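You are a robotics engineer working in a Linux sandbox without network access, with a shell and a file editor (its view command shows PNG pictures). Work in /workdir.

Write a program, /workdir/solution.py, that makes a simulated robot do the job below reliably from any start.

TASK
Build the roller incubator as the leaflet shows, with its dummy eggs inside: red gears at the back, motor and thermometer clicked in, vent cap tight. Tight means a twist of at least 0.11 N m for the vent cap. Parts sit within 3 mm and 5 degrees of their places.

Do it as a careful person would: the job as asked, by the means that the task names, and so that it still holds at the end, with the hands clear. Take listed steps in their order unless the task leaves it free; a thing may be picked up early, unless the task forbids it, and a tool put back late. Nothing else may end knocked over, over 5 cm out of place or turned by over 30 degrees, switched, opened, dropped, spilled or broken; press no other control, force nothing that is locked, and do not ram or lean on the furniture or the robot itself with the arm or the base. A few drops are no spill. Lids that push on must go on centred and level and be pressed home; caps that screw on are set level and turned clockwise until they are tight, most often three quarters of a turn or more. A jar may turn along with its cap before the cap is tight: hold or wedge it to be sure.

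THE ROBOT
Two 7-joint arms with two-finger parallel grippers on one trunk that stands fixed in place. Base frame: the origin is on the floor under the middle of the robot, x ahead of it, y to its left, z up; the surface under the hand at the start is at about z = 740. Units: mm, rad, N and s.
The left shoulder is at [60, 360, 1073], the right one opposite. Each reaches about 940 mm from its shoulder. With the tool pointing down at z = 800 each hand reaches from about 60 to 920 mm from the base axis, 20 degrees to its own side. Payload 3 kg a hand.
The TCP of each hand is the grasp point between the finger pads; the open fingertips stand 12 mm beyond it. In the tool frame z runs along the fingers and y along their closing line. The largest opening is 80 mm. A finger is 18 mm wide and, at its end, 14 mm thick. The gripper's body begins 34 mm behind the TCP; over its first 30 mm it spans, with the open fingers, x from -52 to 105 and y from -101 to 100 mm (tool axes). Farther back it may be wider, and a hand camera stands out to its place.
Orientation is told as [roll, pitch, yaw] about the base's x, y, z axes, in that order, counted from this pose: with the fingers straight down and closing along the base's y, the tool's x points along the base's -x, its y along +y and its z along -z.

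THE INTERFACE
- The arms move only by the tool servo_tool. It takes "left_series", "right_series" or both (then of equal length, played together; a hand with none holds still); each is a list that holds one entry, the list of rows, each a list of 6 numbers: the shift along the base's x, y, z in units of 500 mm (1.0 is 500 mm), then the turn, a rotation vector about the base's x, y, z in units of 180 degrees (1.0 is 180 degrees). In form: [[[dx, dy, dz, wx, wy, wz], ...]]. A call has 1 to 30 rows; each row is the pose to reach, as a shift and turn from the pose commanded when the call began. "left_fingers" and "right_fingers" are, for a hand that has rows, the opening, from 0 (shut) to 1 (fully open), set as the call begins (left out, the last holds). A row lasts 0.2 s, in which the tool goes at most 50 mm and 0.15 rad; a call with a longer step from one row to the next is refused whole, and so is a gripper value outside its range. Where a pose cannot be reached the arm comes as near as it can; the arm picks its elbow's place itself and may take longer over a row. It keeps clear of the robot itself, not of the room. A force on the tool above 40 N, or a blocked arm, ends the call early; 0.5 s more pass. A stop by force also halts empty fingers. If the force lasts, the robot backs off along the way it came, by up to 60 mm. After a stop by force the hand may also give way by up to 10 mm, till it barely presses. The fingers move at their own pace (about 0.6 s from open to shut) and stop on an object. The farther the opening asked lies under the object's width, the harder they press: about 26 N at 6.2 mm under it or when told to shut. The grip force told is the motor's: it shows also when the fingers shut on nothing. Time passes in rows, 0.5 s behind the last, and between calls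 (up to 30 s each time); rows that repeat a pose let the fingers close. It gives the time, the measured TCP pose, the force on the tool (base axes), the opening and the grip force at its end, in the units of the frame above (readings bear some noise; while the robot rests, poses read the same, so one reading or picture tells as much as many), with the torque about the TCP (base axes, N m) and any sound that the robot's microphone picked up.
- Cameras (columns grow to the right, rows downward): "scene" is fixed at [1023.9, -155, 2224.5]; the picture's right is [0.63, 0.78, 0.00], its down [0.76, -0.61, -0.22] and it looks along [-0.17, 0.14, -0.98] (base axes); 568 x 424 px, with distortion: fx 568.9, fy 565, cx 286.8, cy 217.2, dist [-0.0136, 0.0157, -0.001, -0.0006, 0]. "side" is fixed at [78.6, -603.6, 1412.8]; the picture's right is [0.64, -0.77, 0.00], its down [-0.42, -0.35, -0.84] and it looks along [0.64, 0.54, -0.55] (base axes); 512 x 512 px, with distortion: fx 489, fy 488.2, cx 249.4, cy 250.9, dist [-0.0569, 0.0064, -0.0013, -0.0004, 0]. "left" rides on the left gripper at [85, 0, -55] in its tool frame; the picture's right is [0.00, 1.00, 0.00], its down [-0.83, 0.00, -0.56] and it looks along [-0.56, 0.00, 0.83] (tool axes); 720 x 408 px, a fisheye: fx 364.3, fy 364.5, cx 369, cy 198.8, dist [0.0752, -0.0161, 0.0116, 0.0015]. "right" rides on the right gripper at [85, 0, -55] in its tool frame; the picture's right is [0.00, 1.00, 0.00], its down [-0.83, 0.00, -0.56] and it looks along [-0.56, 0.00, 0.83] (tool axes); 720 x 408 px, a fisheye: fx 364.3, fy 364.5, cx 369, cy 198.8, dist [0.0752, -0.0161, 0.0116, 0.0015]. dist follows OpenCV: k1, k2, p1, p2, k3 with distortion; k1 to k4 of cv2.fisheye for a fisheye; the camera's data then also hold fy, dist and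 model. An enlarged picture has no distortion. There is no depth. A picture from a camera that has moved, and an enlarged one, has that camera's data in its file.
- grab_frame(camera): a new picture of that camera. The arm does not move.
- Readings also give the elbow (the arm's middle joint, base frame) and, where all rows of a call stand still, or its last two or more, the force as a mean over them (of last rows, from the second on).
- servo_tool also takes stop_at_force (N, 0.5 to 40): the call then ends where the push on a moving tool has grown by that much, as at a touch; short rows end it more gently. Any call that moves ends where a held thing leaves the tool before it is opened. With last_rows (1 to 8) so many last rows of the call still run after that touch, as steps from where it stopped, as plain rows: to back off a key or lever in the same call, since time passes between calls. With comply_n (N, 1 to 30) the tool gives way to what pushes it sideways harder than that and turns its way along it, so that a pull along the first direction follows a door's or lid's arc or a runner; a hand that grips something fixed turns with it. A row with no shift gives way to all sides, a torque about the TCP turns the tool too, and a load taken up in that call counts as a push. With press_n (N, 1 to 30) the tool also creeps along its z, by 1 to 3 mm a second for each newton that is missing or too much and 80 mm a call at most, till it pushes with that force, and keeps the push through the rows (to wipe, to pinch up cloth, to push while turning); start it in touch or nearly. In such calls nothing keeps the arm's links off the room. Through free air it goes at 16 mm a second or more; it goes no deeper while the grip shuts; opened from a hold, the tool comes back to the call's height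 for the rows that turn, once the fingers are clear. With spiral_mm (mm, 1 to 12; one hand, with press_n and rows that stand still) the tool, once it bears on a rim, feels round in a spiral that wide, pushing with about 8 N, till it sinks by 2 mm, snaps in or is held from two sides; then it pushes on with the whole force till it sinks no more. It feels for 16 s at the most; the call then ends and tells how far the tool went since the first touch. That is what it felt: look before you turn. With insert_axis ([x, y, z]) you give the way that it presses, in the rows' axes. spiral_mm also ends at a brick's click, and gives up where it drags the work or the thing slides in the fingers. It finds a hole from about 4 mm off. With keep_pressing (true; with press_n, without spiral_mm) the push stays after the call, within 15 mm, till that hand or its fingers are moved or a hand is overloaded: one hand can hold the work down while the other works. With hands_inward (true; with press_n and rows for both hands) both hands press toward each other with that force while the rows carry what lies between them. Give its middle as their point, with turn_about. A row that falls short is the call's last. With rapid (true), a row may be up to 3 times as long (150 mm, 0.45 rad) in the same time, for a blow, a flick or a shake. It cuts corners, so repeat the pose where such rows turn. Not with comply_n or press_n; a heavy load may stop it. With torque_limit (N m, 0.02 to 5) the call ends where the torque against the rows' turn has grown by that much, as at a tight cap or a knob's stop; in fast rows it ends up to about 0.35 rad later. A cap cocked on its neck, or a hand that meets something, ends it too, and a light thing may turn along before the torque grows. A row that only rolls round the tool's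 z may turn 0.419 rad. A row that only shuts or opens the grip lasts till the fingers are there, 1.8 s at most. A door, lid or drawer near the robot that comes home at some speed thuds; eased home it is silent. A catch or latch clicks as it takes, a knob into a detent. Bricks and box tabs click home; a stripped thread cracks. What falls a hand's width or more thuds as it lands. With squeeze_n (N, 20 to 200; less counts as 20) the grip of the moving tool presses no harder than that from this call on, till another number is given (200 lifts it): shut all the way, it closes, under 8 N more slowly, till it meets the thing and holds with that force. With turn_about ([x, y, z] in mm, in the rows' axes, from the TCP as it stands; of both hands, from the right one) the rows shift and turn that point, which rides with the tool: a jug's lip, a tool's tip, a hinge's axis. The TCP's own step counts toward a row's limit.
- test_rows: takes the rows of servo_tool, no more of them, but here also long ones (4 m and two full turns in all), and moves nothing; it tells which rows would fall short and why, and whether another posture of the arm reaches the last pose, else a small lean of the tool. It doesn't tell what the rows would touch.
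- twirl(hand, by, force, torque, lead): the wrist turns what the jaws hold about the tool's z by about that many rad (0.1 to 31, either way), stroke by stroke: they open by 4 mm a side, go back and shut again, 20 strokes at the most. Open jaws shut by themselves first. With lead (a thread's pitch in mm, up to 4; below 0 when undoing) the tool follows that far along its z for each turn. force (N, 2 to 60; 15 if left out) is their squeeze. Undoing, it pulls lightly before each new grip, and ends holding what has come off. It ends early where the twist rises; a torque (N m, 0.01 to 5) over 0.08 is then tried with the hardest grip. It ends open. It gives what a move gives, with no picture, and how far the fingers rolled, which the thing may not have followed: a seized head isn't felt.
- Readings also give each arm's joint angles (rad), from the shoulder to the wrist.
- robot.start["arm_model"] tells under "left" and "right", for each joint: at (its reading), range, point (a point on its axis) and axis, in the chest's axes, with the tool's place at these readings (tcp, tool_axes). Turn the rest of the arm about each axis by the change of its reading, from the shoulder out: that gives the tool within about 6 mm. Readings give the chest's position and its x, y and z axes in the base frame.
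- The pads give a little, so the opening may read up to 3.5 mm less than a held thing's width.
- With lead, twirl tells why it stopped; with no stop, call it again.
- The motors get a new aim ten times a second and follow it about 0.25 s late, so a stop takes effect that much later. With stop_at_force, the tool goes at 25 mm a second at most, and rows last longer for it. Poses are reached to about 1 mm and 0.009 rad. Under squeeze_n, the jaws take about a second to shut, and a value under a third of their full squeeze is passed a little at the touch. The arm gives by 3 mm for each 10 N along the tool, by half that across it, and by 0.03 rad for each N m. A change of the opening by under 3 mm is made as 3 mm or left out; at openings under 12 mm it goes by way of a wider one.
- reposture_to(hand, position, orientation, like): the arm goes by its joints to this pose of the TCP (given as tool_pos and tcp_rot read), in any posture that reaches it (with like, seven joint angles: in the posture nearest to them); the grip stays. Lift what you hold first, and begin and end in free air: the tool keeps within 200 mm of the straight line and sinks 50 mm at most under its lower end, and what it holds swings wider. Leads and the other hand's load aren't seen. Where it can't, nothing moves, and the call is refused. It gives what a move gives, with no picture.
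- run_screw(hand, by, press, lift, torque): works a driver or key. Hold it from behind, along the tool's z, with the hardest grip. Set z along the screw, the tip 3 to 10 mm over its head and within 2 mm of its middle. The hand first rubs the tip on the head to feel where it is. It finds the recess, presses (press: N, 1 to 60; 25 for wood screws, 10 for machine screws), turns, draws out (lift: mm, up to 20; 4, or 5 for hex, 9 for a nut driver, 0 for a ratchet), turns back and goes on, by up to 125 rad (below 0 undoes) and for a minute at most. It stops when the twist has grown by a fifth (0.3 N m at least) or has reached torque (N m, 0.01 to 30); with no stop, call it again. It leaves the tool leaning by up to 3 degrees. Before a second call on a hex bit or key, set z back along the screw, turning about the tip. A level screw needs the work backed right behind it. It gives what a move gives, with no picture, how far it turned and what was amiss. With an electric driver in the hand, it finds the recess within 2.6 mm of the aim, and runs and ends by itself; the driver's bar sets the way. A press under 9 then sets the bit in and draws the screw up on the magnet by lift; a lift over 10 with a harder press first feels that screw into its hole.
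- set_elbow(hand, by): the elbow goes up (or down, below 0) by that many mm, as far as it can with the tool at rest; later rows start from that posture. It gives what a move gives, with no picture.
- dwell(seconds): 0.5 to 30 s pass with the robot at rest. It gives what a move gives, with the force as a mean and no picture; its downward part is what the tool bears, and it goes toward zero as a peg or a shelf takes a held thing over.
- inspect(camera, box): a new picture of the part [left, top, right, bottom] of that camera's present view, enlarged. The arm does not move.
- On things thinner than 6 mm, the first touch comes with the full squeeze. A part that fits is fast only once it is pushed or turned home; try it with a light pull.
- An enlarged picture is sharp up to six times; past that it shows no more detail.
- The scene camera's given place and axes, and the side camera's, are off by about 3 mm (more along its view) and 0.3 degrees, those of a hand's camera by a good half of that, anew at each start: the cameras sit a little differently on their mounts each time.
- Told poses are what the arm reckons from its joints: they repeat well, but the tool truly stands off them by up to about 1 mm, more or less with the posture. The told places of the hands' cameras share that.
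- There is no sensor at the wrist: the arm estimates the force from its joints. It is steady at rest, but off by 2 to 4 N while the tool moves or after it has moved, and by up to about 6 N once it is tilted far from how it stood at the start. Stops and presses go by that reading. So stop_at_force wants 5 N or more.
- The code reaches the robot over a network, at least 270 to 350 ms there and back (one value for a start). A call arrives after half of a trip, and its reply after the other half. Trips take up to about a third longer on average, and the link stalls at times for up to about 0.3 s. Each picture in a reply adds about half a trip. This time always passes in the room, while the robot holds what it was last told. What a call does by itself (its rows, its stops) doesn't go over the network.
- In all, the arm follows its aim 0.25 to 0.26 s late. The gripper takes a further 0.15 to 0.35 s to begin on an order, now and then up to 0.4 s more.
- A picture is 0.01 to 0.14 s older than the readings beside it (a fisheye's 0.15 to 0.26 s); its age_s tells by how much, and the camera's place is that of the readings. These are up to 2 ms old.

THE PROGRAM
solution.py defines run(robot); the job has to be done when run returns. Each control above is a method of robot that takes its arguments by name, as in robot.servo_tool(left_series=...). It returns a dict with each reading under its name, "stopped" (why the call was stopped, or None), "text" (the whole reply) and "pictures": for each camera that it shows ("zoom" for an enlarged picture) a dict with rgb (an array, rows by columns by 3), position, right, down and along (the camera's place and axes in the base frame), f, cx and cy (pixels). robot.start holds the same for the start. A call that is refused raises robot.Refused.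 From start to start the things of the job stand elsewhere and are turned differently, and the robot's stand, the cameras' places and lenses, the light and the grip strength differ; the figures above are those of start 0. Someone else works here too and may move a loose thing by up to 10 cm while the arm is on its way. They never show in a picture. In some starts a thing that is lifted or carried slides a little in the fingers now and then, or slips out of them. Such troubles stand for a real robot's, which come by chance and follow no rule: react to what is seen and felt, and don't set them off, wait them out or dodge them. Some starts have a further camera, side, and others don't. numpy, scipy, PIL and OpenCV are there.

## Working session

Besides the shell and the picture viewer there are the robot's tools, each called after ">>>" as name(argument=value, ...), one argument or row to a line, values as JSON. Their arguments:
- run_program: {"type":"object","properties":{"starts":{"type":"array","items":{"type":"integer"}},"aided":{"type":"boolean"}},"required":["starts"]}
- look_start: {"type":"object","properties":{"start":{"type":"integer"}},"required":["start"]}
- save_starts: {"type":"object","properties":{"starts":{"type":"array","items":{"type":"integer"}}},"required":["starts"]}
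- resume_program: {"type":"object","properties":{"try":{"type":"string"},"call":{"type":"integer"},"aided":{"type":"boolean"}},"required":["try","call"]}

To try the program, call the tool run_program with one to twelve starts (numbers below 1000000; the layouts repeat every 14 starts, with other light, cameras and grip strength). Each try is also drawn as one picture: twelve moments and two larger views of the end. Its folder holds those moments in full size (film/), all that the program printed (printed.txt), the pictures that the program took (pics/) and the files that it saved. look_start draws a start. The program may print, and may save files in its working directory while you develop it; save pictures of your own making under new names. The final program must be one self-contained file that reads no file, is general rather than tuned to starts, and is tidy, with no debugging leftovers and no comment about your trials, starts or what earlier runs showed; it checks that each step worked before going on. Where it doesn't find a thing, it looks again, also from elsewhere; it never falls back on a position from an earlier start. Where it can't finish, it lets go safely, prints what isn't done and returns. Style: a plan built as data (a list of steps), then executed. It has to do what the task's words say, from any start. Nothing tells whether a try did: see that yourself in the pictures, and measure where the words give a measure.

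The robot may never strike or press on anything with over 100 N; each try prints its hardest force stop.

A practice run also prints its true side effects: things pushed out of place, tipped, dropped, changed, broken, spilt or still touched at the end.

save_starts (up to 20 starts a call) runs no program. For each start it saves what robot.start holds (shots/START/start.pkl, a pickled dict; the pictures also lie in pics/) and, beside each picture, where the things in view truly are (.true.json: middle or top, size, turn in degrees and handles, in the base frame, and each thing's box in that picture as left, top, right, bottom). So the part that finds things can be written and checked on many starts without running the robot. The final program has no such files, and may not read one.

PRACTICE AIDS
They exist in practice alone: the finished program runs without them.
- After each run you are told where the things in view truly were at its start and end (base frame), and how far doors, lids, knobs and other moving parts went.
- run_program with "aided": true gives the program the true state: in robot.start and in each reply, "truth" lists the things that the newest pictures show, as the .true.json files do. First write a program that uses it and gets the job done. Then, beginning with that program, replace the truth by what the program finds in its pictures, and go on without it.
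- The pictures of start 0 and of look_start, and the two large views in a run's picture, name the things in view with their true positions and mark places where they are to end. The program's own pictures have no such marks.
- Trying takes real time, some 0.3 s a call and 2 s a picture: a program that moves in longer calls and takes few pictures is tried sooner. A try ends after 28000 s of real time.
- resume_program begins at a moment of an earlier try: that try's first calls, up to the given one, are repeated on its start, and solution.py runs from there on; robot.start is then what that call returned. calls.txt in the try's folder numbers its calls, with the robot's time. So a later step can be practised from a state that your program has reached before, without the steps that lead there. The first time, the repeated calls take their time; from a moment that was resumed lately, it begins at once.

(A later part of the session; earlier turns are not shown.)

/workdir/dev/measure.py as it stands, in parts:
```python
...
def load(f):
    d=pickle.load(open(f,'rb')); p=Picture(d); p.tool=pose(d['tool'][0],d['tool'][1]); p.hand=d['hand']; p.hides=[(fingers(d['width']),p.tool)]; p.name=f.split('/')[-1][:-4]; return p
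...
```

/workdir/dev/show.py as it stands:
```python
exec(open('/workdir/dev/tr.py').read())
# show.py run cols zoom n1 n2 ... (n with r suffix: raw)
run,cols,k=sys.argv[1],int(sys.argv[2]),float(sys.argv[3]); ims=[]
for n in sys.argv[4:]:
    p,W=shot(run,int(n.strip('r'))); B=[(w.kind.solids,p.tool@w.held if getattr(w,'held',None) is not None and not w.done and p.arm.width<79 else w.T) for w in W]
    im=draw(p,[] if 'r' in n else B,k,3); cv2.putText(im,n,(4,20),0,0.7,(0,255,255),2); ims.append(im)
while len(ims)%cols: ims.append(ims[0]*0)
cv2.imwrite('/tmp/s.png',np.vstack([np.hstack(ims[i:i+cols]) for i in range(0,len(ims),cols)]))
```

View /workdir/runs/012_start13/film.png

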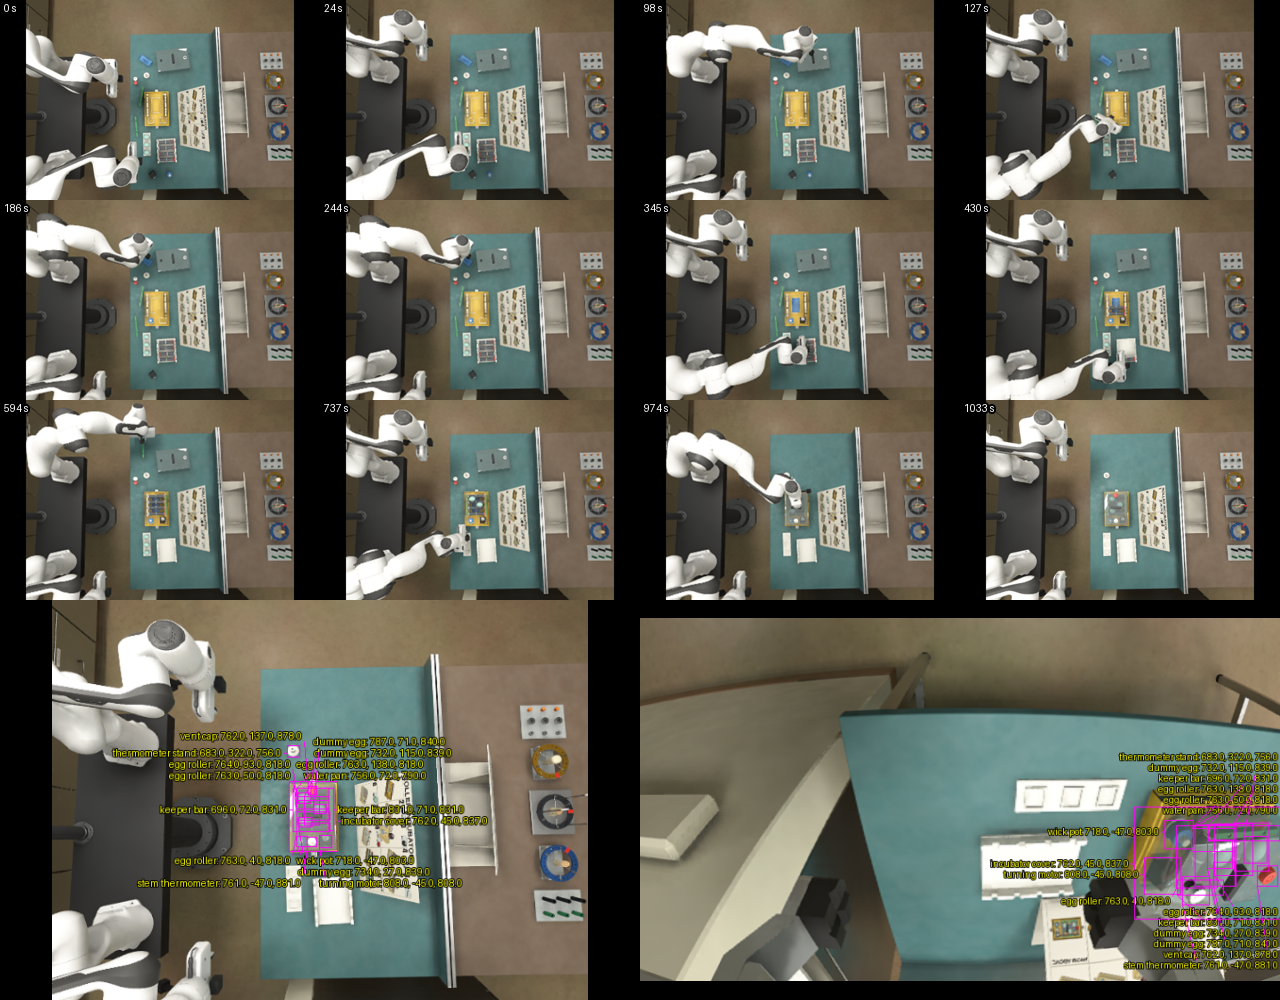

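```bash
cd /workdir; awk '/^== 12/,/^== 14/' runs/012_start13/printed.txt | grep -vE '^(right_|chest|left_joint|left_elbow)' | cut -c1-260 | tail -n +18; echo; awk '/^== 2 /,/^== 3 /' runs/012_start13/printed.txt | grep -vE '^(left_|chest|right_joint|right_elbow)' | cut -c1-260;  awk '/^== 1 /,/^== 2 /' runs/012_start13/printed.txt | grep -m1 down | cut -c200-
```

```text
 359   down None [-0.  0.  0.] [-0.8 -0.8  1.9]
 360   grip 15.9 16 43.0 [-0.1 -0.4  2. ]
 361   lifted 15.9 [-0.9 -0.3 -4.4]
 364   in hand as it was 0.64
 364   in hand 0.65 [ 0.  -0.  -0.1] 0.0
 364   in hand 0.66 [-0.4 -0.  -0. ] 2.0
 364   in hand 0.66 [-0.1 -0.  -0.1] 1.8
 364    TRUE-est [-0.  -0.5 -0.2] yaw -90.0 tilt 0
 364   site 0.0 [0. 0. 0.] [-0.  0.  0.]
 366   set True [ 0.6  0.3 -0.1] [-1.6 -1.6 -0.9] 15.9
 371   left 0.72 [-1.9  0.3 -0.2] [0.1 1.6 0.3]
 371    TRUE-est [1.3 0.3 0.1] yaw -90.0 tilt 0
== 13 call 371 t=824 real=642
 371 stem thermometer l-60>30 w5 [11] via [658. 546.]
 374   sees stem thermometer 0.87 [ 0.6 -0.   0. ] 0.0
 377   down None [ 0.1 -0.2  0.1] [-1.8  0.   1.8]
 378   grip 4.1 5 43.2 [-1.5 -0.1  1.6]
 379   lifted 4.1 [-2.2 -0.5  0.2]
 382   in hand as it was 0.0
 382   in hand 0.0 [-0.  -0.  -0.2] 0.0
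 382   in hand 0.49 [ 0.1 -0.   1.9] -6.1
 382   in hand 0.47 [-0.2 -0.  -4.1] 12.4
 382    TRUE-est [-0.2  0.3  0.9] yaw 15.0 tilt 90
 384   set True [ 0.1  0.2 -0.1] [-1.6 -0.9  2.1] 4.1
 389   left 0.8 [-2.1  0.2 -0.8] [2.6 0.7 0.1]
 389    TRUE-est [-1.4  0.5 -0. ] yaw 27.0 tilt 93
 390   sees stem thermometer 0.72 [-2.2  1.1 -0. ] 0.5
 390 stem thermometer l-50>40 w32 [5]
 392   sees stem thermometer 0.7 [-0.3 -0.6  0. ] 1.5
 395   down None [ 0.1  0.  -0.2] [ 0.1 -1.4  0.6]
 396   grip 30.4 32 43.2 [ 0.  -1.4  0.7]
 397   lifted 30.4 [-1.5 -1.4 -2.2]
 400   in hand as it was 0.0
 400   in hand 0.0 [ 0.  0. -0.] 0.0
 400   in hand 0.77 [0.2 0.  1.6] 11.7
 400   in hand 0.77 [0.3 0.  2. ] -34.0
 400    TRUE-est [2.3 0.3 1.9] yaw 13.0 tilt 3
 400   site 0.59 [-0.2 -0.3 -0.3] [-0. -0.  0.]
 402   set True [ 0.2 -0.  25.5] [-3.2 -0.8  0.6] 30.4
 404   in hand as it was 0.83
 404   in hand 0.84 [-0.   0.  -0.2] -0.0
 404   in hand 0.84 [-0.5  0.  -0.3] -0.1
 404   in hand 0.85 [-1.2  0.  -0.4] -0.1
 404    TRUE-est [1.8 0.3 2.9] yaw 13.0 tilt 9
 404   site 0.68 [-0.1  1.1  0.1] [-0.  0.  0.]
 406   set True [ 0.   0.1 25.2] [-2.   0.2  1. ] 30.4
 408   in hand as it was 0.82
 408   in hand 0.83 [-0.   0.  -0.3] -0.0
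 408   in hand 0.84 [ 0.   0.  -0.3] -0.3
 408   in hand 0.83 [-0.2  0.  -0.3] -0.0
 408    TRUE-est [1.3 0.3 2.1] yaw 13.0 tilt 8
 408   site 0.68 [-0.2  1.1  0.1] [-0.  0.  0.]
 410   set True [ 0.2  0.7 25.4] [-2.8  0.7  1. ] 30.4
 412   in hand as it was 0.83
 412   in hand 0.84 [-0.  -0.  -0.2] -0.0
 412   in hand 0.85 [ 0.  -0.  -0.3] -1.1
 412   in hand 0.85 [ 0.4 -0.  -0.2] -1.1
 412    TRUE-est [ 2.2 -0.   2.7] yaw 13.0 tilt 8
 412   site 0.68 [-0.2  1.  -0.1] [-0.  0.  0.]
 414   set True [-0.5 -0.7 13.9] [-2.6  0.5  1.2] 30.4
 415   push time: 910.1
left_tool_pos: [757.3, -47.7, 895.8]
left_tcp_rot: [-0.007, -0.909, 0.009]
left_force: [-6.1, 2.4, 12.2]
left_torque: [-0.01, 0.23, -0.18]
left_width: 30.4
left_grasp_force: 42.9
left joints allow a turn about the tool's z of: [5.411, -1.92]
 416   pull time: 911.4
left_tool_pos: [757.3, -47.8, 895.8]
left_tcp_rot: [-0.007, -0.909, 0.007]
left_force: [-5.9, 1.9, 8.9]
left_torque: [-0.01, 0.2, -0.19]
left_width: 30.4
left_grasp_force: 42.6
left joints allow a turn about the tool's z of: [5.411, -1.92]
 421   left 0.55 [ 0.8 -0.8 -0.7] [ 0.6 -6.2 -0. ]
 421    TRUE-est [ 0.3 -0.7 10.6] yaw 12.0 tilt 4
== 14 call 421 t=918 real=739

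== 2 call 109 t=285 real=158
 109 turning motor r-30>60 w44 [6]
 112   sees turning motor 0.77 [-0.6 -0.1 -0. ] 1.2
 115   down None [0.3 0.1 0.3] [1.7 2.1 1.2]
 116   grip 44.0 44 43.5 [1.8 2.  1.2]
 117   lifted 44.0 [ 0.8  1.2 -1.4]
 120   in hand as it was 0.49
 120   in hand 0.53 [-0.   0.  -0.4] -0.0
 120   in hand 0.68 [-0.6  0.   2.7] -9.1
 120   in hand 0.78 [ 3.5  0.  -3. ] -18.1
 120    TRUE-est [0.7 0.  2. ] yaw -90.0 tilt 0
 120   site 0.51 [-0.9 -0.4  0.2] [-0. -0. -0.]
 122   set True [0.6 0.1 6.8] [0.3 1.5 0.7] 44.0
 123   push time: 321.8
right_tool_pos: [807.8, -57.6, 817.1]
right_tcp_rot: [-0.002, -0.885, 1.573]
right_force: [-7.5, -1.8, 23.8]
right_torque: [-0.5, 0.02, -0.22]
right_width: 44.0
right_grasp_force: 43.0
right joints allow a turn about the tool's z of: [4.014, -2.269]
 124   pull time: 323.1
right_tool_pos: [807.8, -57.5, 817.1]
right_tcp_rot: [-0.002, -0.883, 1.573]
right_force: [-6.5, -2.6, 22.9]
right_torque: [-0.49, 0.38, 0.0]
right_width: 44.0
right_grasp_force: 42.6
right joints allow a turn about the tool's z of: [4.014, -2.269]
 129   left 0.63 [0.9 0.2 0.4] [-8.  -2.5  0.4]
 129    TRUE-est [0.3 2.3 4.1] yaw -90.0 tilt 24
== 3 call 129 t=330 real=202
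9  2.4]
```

```bash
cd /workdir; python3 dev/show.py 012 2 1.3 120 129 102r 95
```

```text
(no output)
```

View /tmp/s.png

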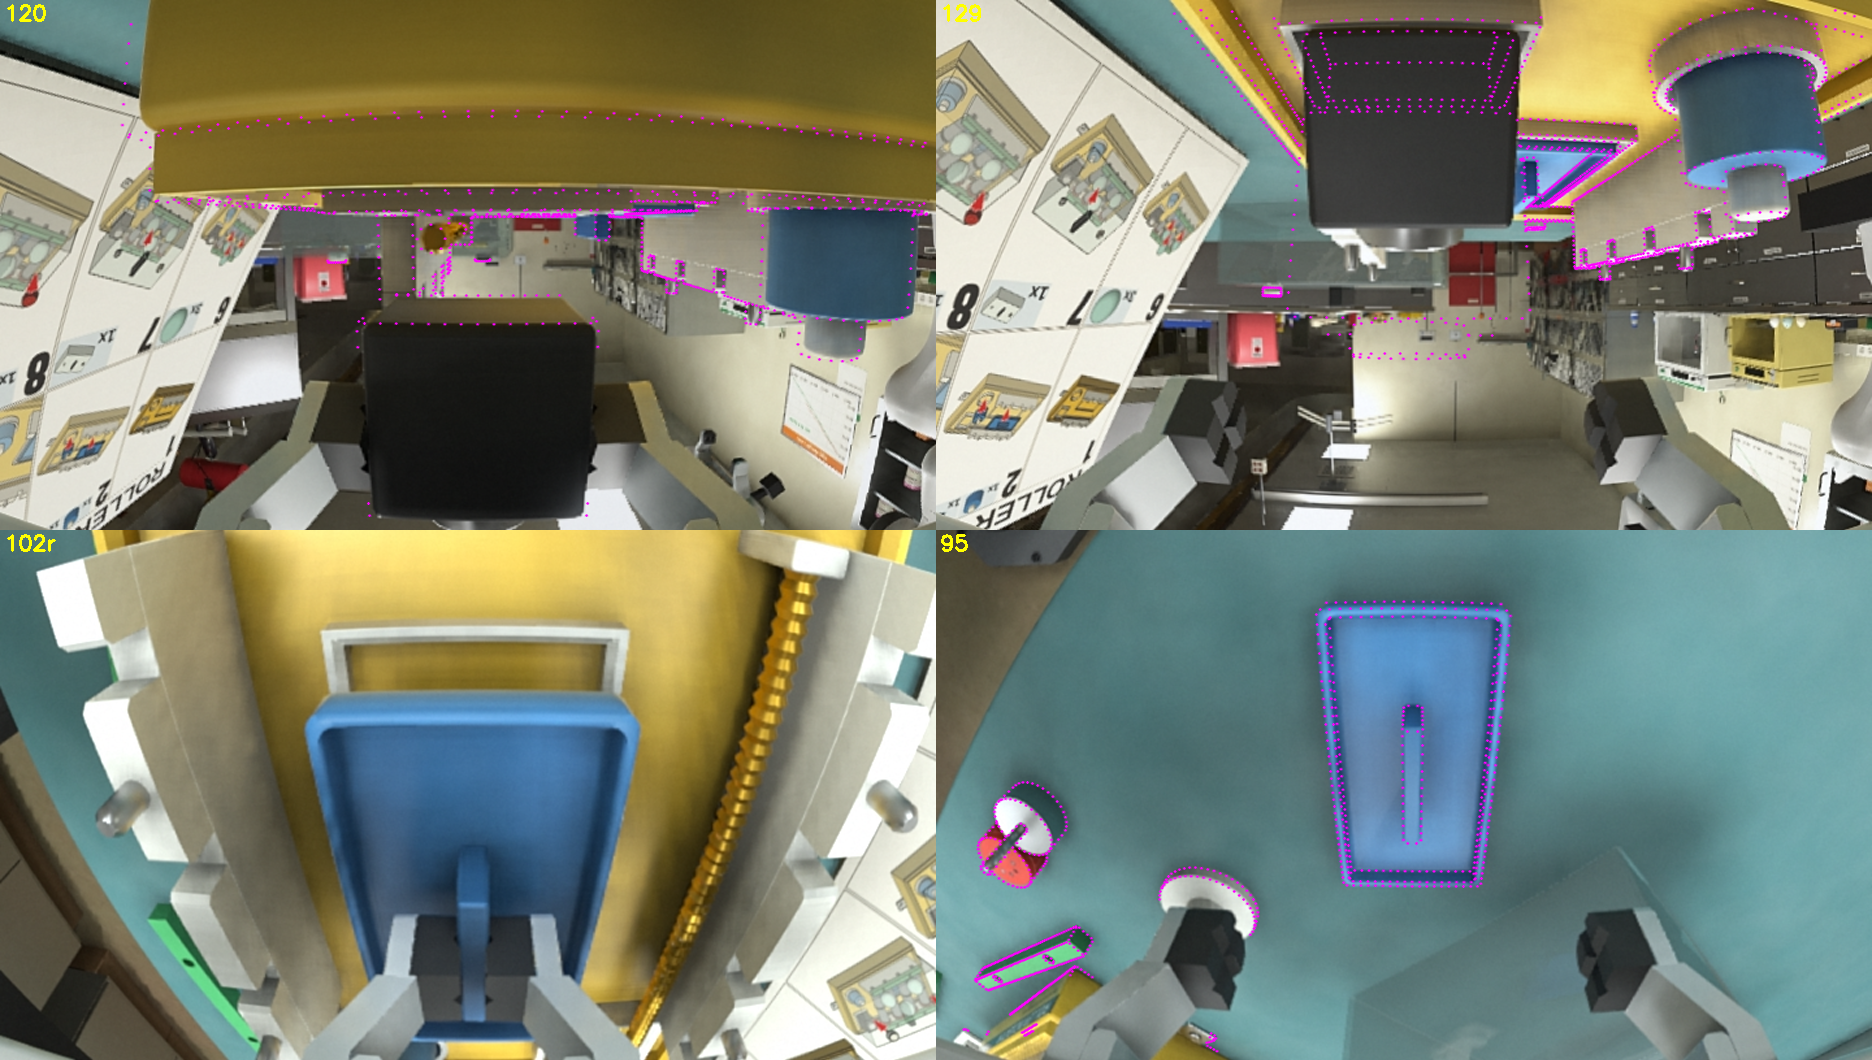

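```bash
cd /workdir; grep -E 'in hand|TRUE' runs/012_start13/printed.txt | awk '{n=$1; $1=""; if(n!=p){if(l~/hand/)print p,l; l=""}; p=n; l=l" |"$0}' | sed 's/in hand//g; s/as it was//' | cut -c1-190; python3 - <<'E'
import json,glob
seen=set()
for f in glob.glob('/workdir/shots/13/pics/*.true.json'):
    t=json.load(open(f)); t=t if isinstance(t,list) else t['things']
    for o in t:
        if o['name'] not in seen: seen.add(o['name']); print(o['name'],o.get('size'),o.get('handles'))
E
python3 dev/show.py 012 2 1.3 188 382 400 421
```

```text
37  |   0.58 |  0.71 [-0. 0. 6.7] 0.0 |  0.78 [-1.6 0. 7.6] -0.9 |  0.78 [-2.4 0. 7.9] 0.2 | TRUE-est [-0.3 -0.9 1.5] yaw 33.0 tilt 0
102  |   0.52 |  0.63 [-0. 0. -2.2] 0.0 |  0.72 [-1.3 0. -1. ] 0.7 |  0.72 [-3.6 0. 4.6] 1.1 | TRUE-est [ 0.4 0.4 -0.3] yaw -90.0 tilt 0
120  |   0.49 |  0.53 [-0. 0. -0.4] -0.0 |  0.68 [-0.6 0. 2.7] -9.1 |  0.78 [ 3.5 0. -3. ] -18.1 | TRUE-est [0.7 0. 2. ] yaw -90.0 tilt 0
139  |   0.64 |  0.7 [ 0. 0. -1.7] -0.0 |  0.74 [-0.3 0. 1.4] 3.8 |  0.74 [-0.2 0. 1.3] 3.8 | TRUE-est [0.1 0.7 1. ] yaw -89.0 tilt 93
155  |   0.8 |  0.8 [0. 0. 0.1] -0.0 |  0.8 [-0.4 0. 0.2] -0.2 |  0.8 [-0. 0. 0.5] 0.5 | TRUE-est [-0.4 1. 0.2] yaw -90.0 tilt 90
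171  |   0.69 |  0.71 [-0. 0. -0.8] -0.0 |  0.74 [-1. 0. 0.4] 0.1 |  0.74 [-1. 0. 0.3] 0.1 | TRUE-est [ 0.3 0.4 -0.2] yaw -105.0 tilt 89
188  |   0.7 |  0.72 [-0. 0. 0.4] 0.0 |  0.76 [-0.3 0. 2.3] 3.5 |  0.8 [2.3 0. 7. ] 13.2 | TRUE-est [0.2 0.6 3.2] yaw -90.0 tilt 90
205  |   0.83 |  0.86 [-0. 0. 0.5] 0.0 |  0.87 [-0.4 0. 2.5] 1.2 |  0.87 [-0.1 0. 2.1] 1.3 | TRUE-est [0.2 0.8 0.5] yaw 90.0 tilt 90
224  |   0.64 |  0.66 [ 0. -0. -0.3] 0.0 |  0.66 [ 0. -0. -0.4] 0.6 |  0.66 [ 0.7 -0. -0.8] 0.7 | TRUE-est [ 1. -0.3 -0.1] yaw 0.0 tilt 0
242  |   0.82 |  0.84 [0. 0. 1.] 0.0 |  0.85 [0. 0. 1.2] 0.5 |  0.85 [0. 0. 3.1] 1.9 | TRUE-est [-0.3 -0.6 1. ] yaw 90.0 tilt 0
258  |   0.82 |  0.82 [ 0. -0. 0.2] 0.0 |  0.84 [-0.4 -0. 0.8] -0.1 |  0.82 [-0.2 -0. 0.7] 0.4 | TRUE-est [-0.1 0.1 -0.4] yaw -90.0 tilt 0
276  |   0.78 |  0.86 [ 0. -0. 2.4] 0.0 |  0.85 [-0. -0. 1.7] -0.3 |  0.86 [ 0. -0. 2.3] -0.1 | TRUE-est [-0.5 0.2 0.1] yaw 90.0 tilt 0
294  |   0.82 |  0.83 [-0. 0. -0.1] -0.0 |  0.83 [-0.3 0. 0.1] 2.5 |  0.84 [-0.2 0. -0.2] 3.7 | TRUE-est [0. 0.1 0.1] yaw 90.0 tilt 90
312  |   0.87 |  0.87 [-0. 0. -0.] -0.0 |  0.87 [-0.1 0. -0.1] 2.0 |  0.87 [-0.4 0. 0.6] -0.8 | TRUE-est [-0.3 0.7 -0.3] yaw 90.0 tilt 90
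329  |   0.67 |  0.69 [-0. 0. 0.4] 0.0 |  0.69 [-0. 0. 0.5] 3.5 |  0.7 [-2.5 0. 0.7] -7.2 | TRUE-est [0.7 0.2 0.1] yaw -90.0 tilt 90
346  |   0.62 |  0.64 [-0. 0. -0.] -0.0 |  0.67 [-1. -0. 0.2] -0.2 |  0.71 [-6.1 -0. 2.3] -1.2 | TRUE-est [-2.4 -1.3 0.2] yaw -165.0 tilt 0
364  |   0.64 |  0.65 [ 0. -0. -0.1] 0.0 |  0.66 [-0.4 -0. -0. ] 2.0 |  0.66 [-0.1 -0. -0.1] 1.8 | TRUE-est [-0. -0.5 -0.2] yaw -90.0 tilt 0
382  |   0.0 |  0.0 [-0. -0. -0.2] 0.0 |  0.49 [ 0.1 -0. 1.9] -6.1 |  0.47 [-0.2 -0. -4.1] 12.4 | TRUE-est [-0.2 0.3 0.9] yaw 15.0 tilt 90
400  |   0.0 |  0.0 [ 0. 0. -0.] 0.0 |  0.77 [0.2 0. 1.6] 11.7 |  0.77 [0.3 0. 2. ] -34.0 | TRUE-est [2.3 0.3 1.9] yaw 13.0 tilt 3
404  |   0.83 |  0.84 [-0. 0. -0.2] -0.0 |  0.84 [-0.5 0. -0.3] -0.1 |  0.85 [-1.2 0. -0.4] -0.1 | TRUE-est [1.8 0.3 2.9] yaw 13.0 tilt 9
408  |   0.82 |  0.83 [-0. 0. -0.3] -0.0 |  0.84 [ 0. 0. -0.3] -0.3 |  0.83 [-0.2 0. -0.3] -0.0 | TRUE-est [1.3 0.3 2.1] yaw 13.0 tilt 8
412  |   0.83 |  0.84 [-0. -0. -0.2] -0.0 |  0.85 [ 0. -0. -0.3] -1.1 |  0.85 [ 0.4 -0. -0.2] -1.1 | TRUE-est [ 2.2 -0. 2.7] yaw 13.0 tilt 8
430  |   0.67 |  0.66 [-0. -0. 0.7] 0.0 |  0.81 [-0.6 0. 0.6] 2.9 |  0.84 [-2.4 -0. 1.8] 1.9 | TRUE-est [-0.9 0.1 0.4] yaw 11.0 tilt 0
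water pan [110.0, 56.0, 21.0] None
wick pot [38.0, 38.0, 46.0] None
egg roller [30.0, 30.0, 146.0] None
keeper bar [160.0, 13.0, 12.0] None
dummy egg [38.0, 38.0, 48.0] None
incubator cover [250.0, 170.0, 114.0] None
turning motor [34.0, 44.0, 48.0] None
vent cap [33.0, 33.0, 15.0] None
stem thermometer [32.0, 32.0, 41.0] None
egg cradle [180.0, 60.0, 11.0] None
```

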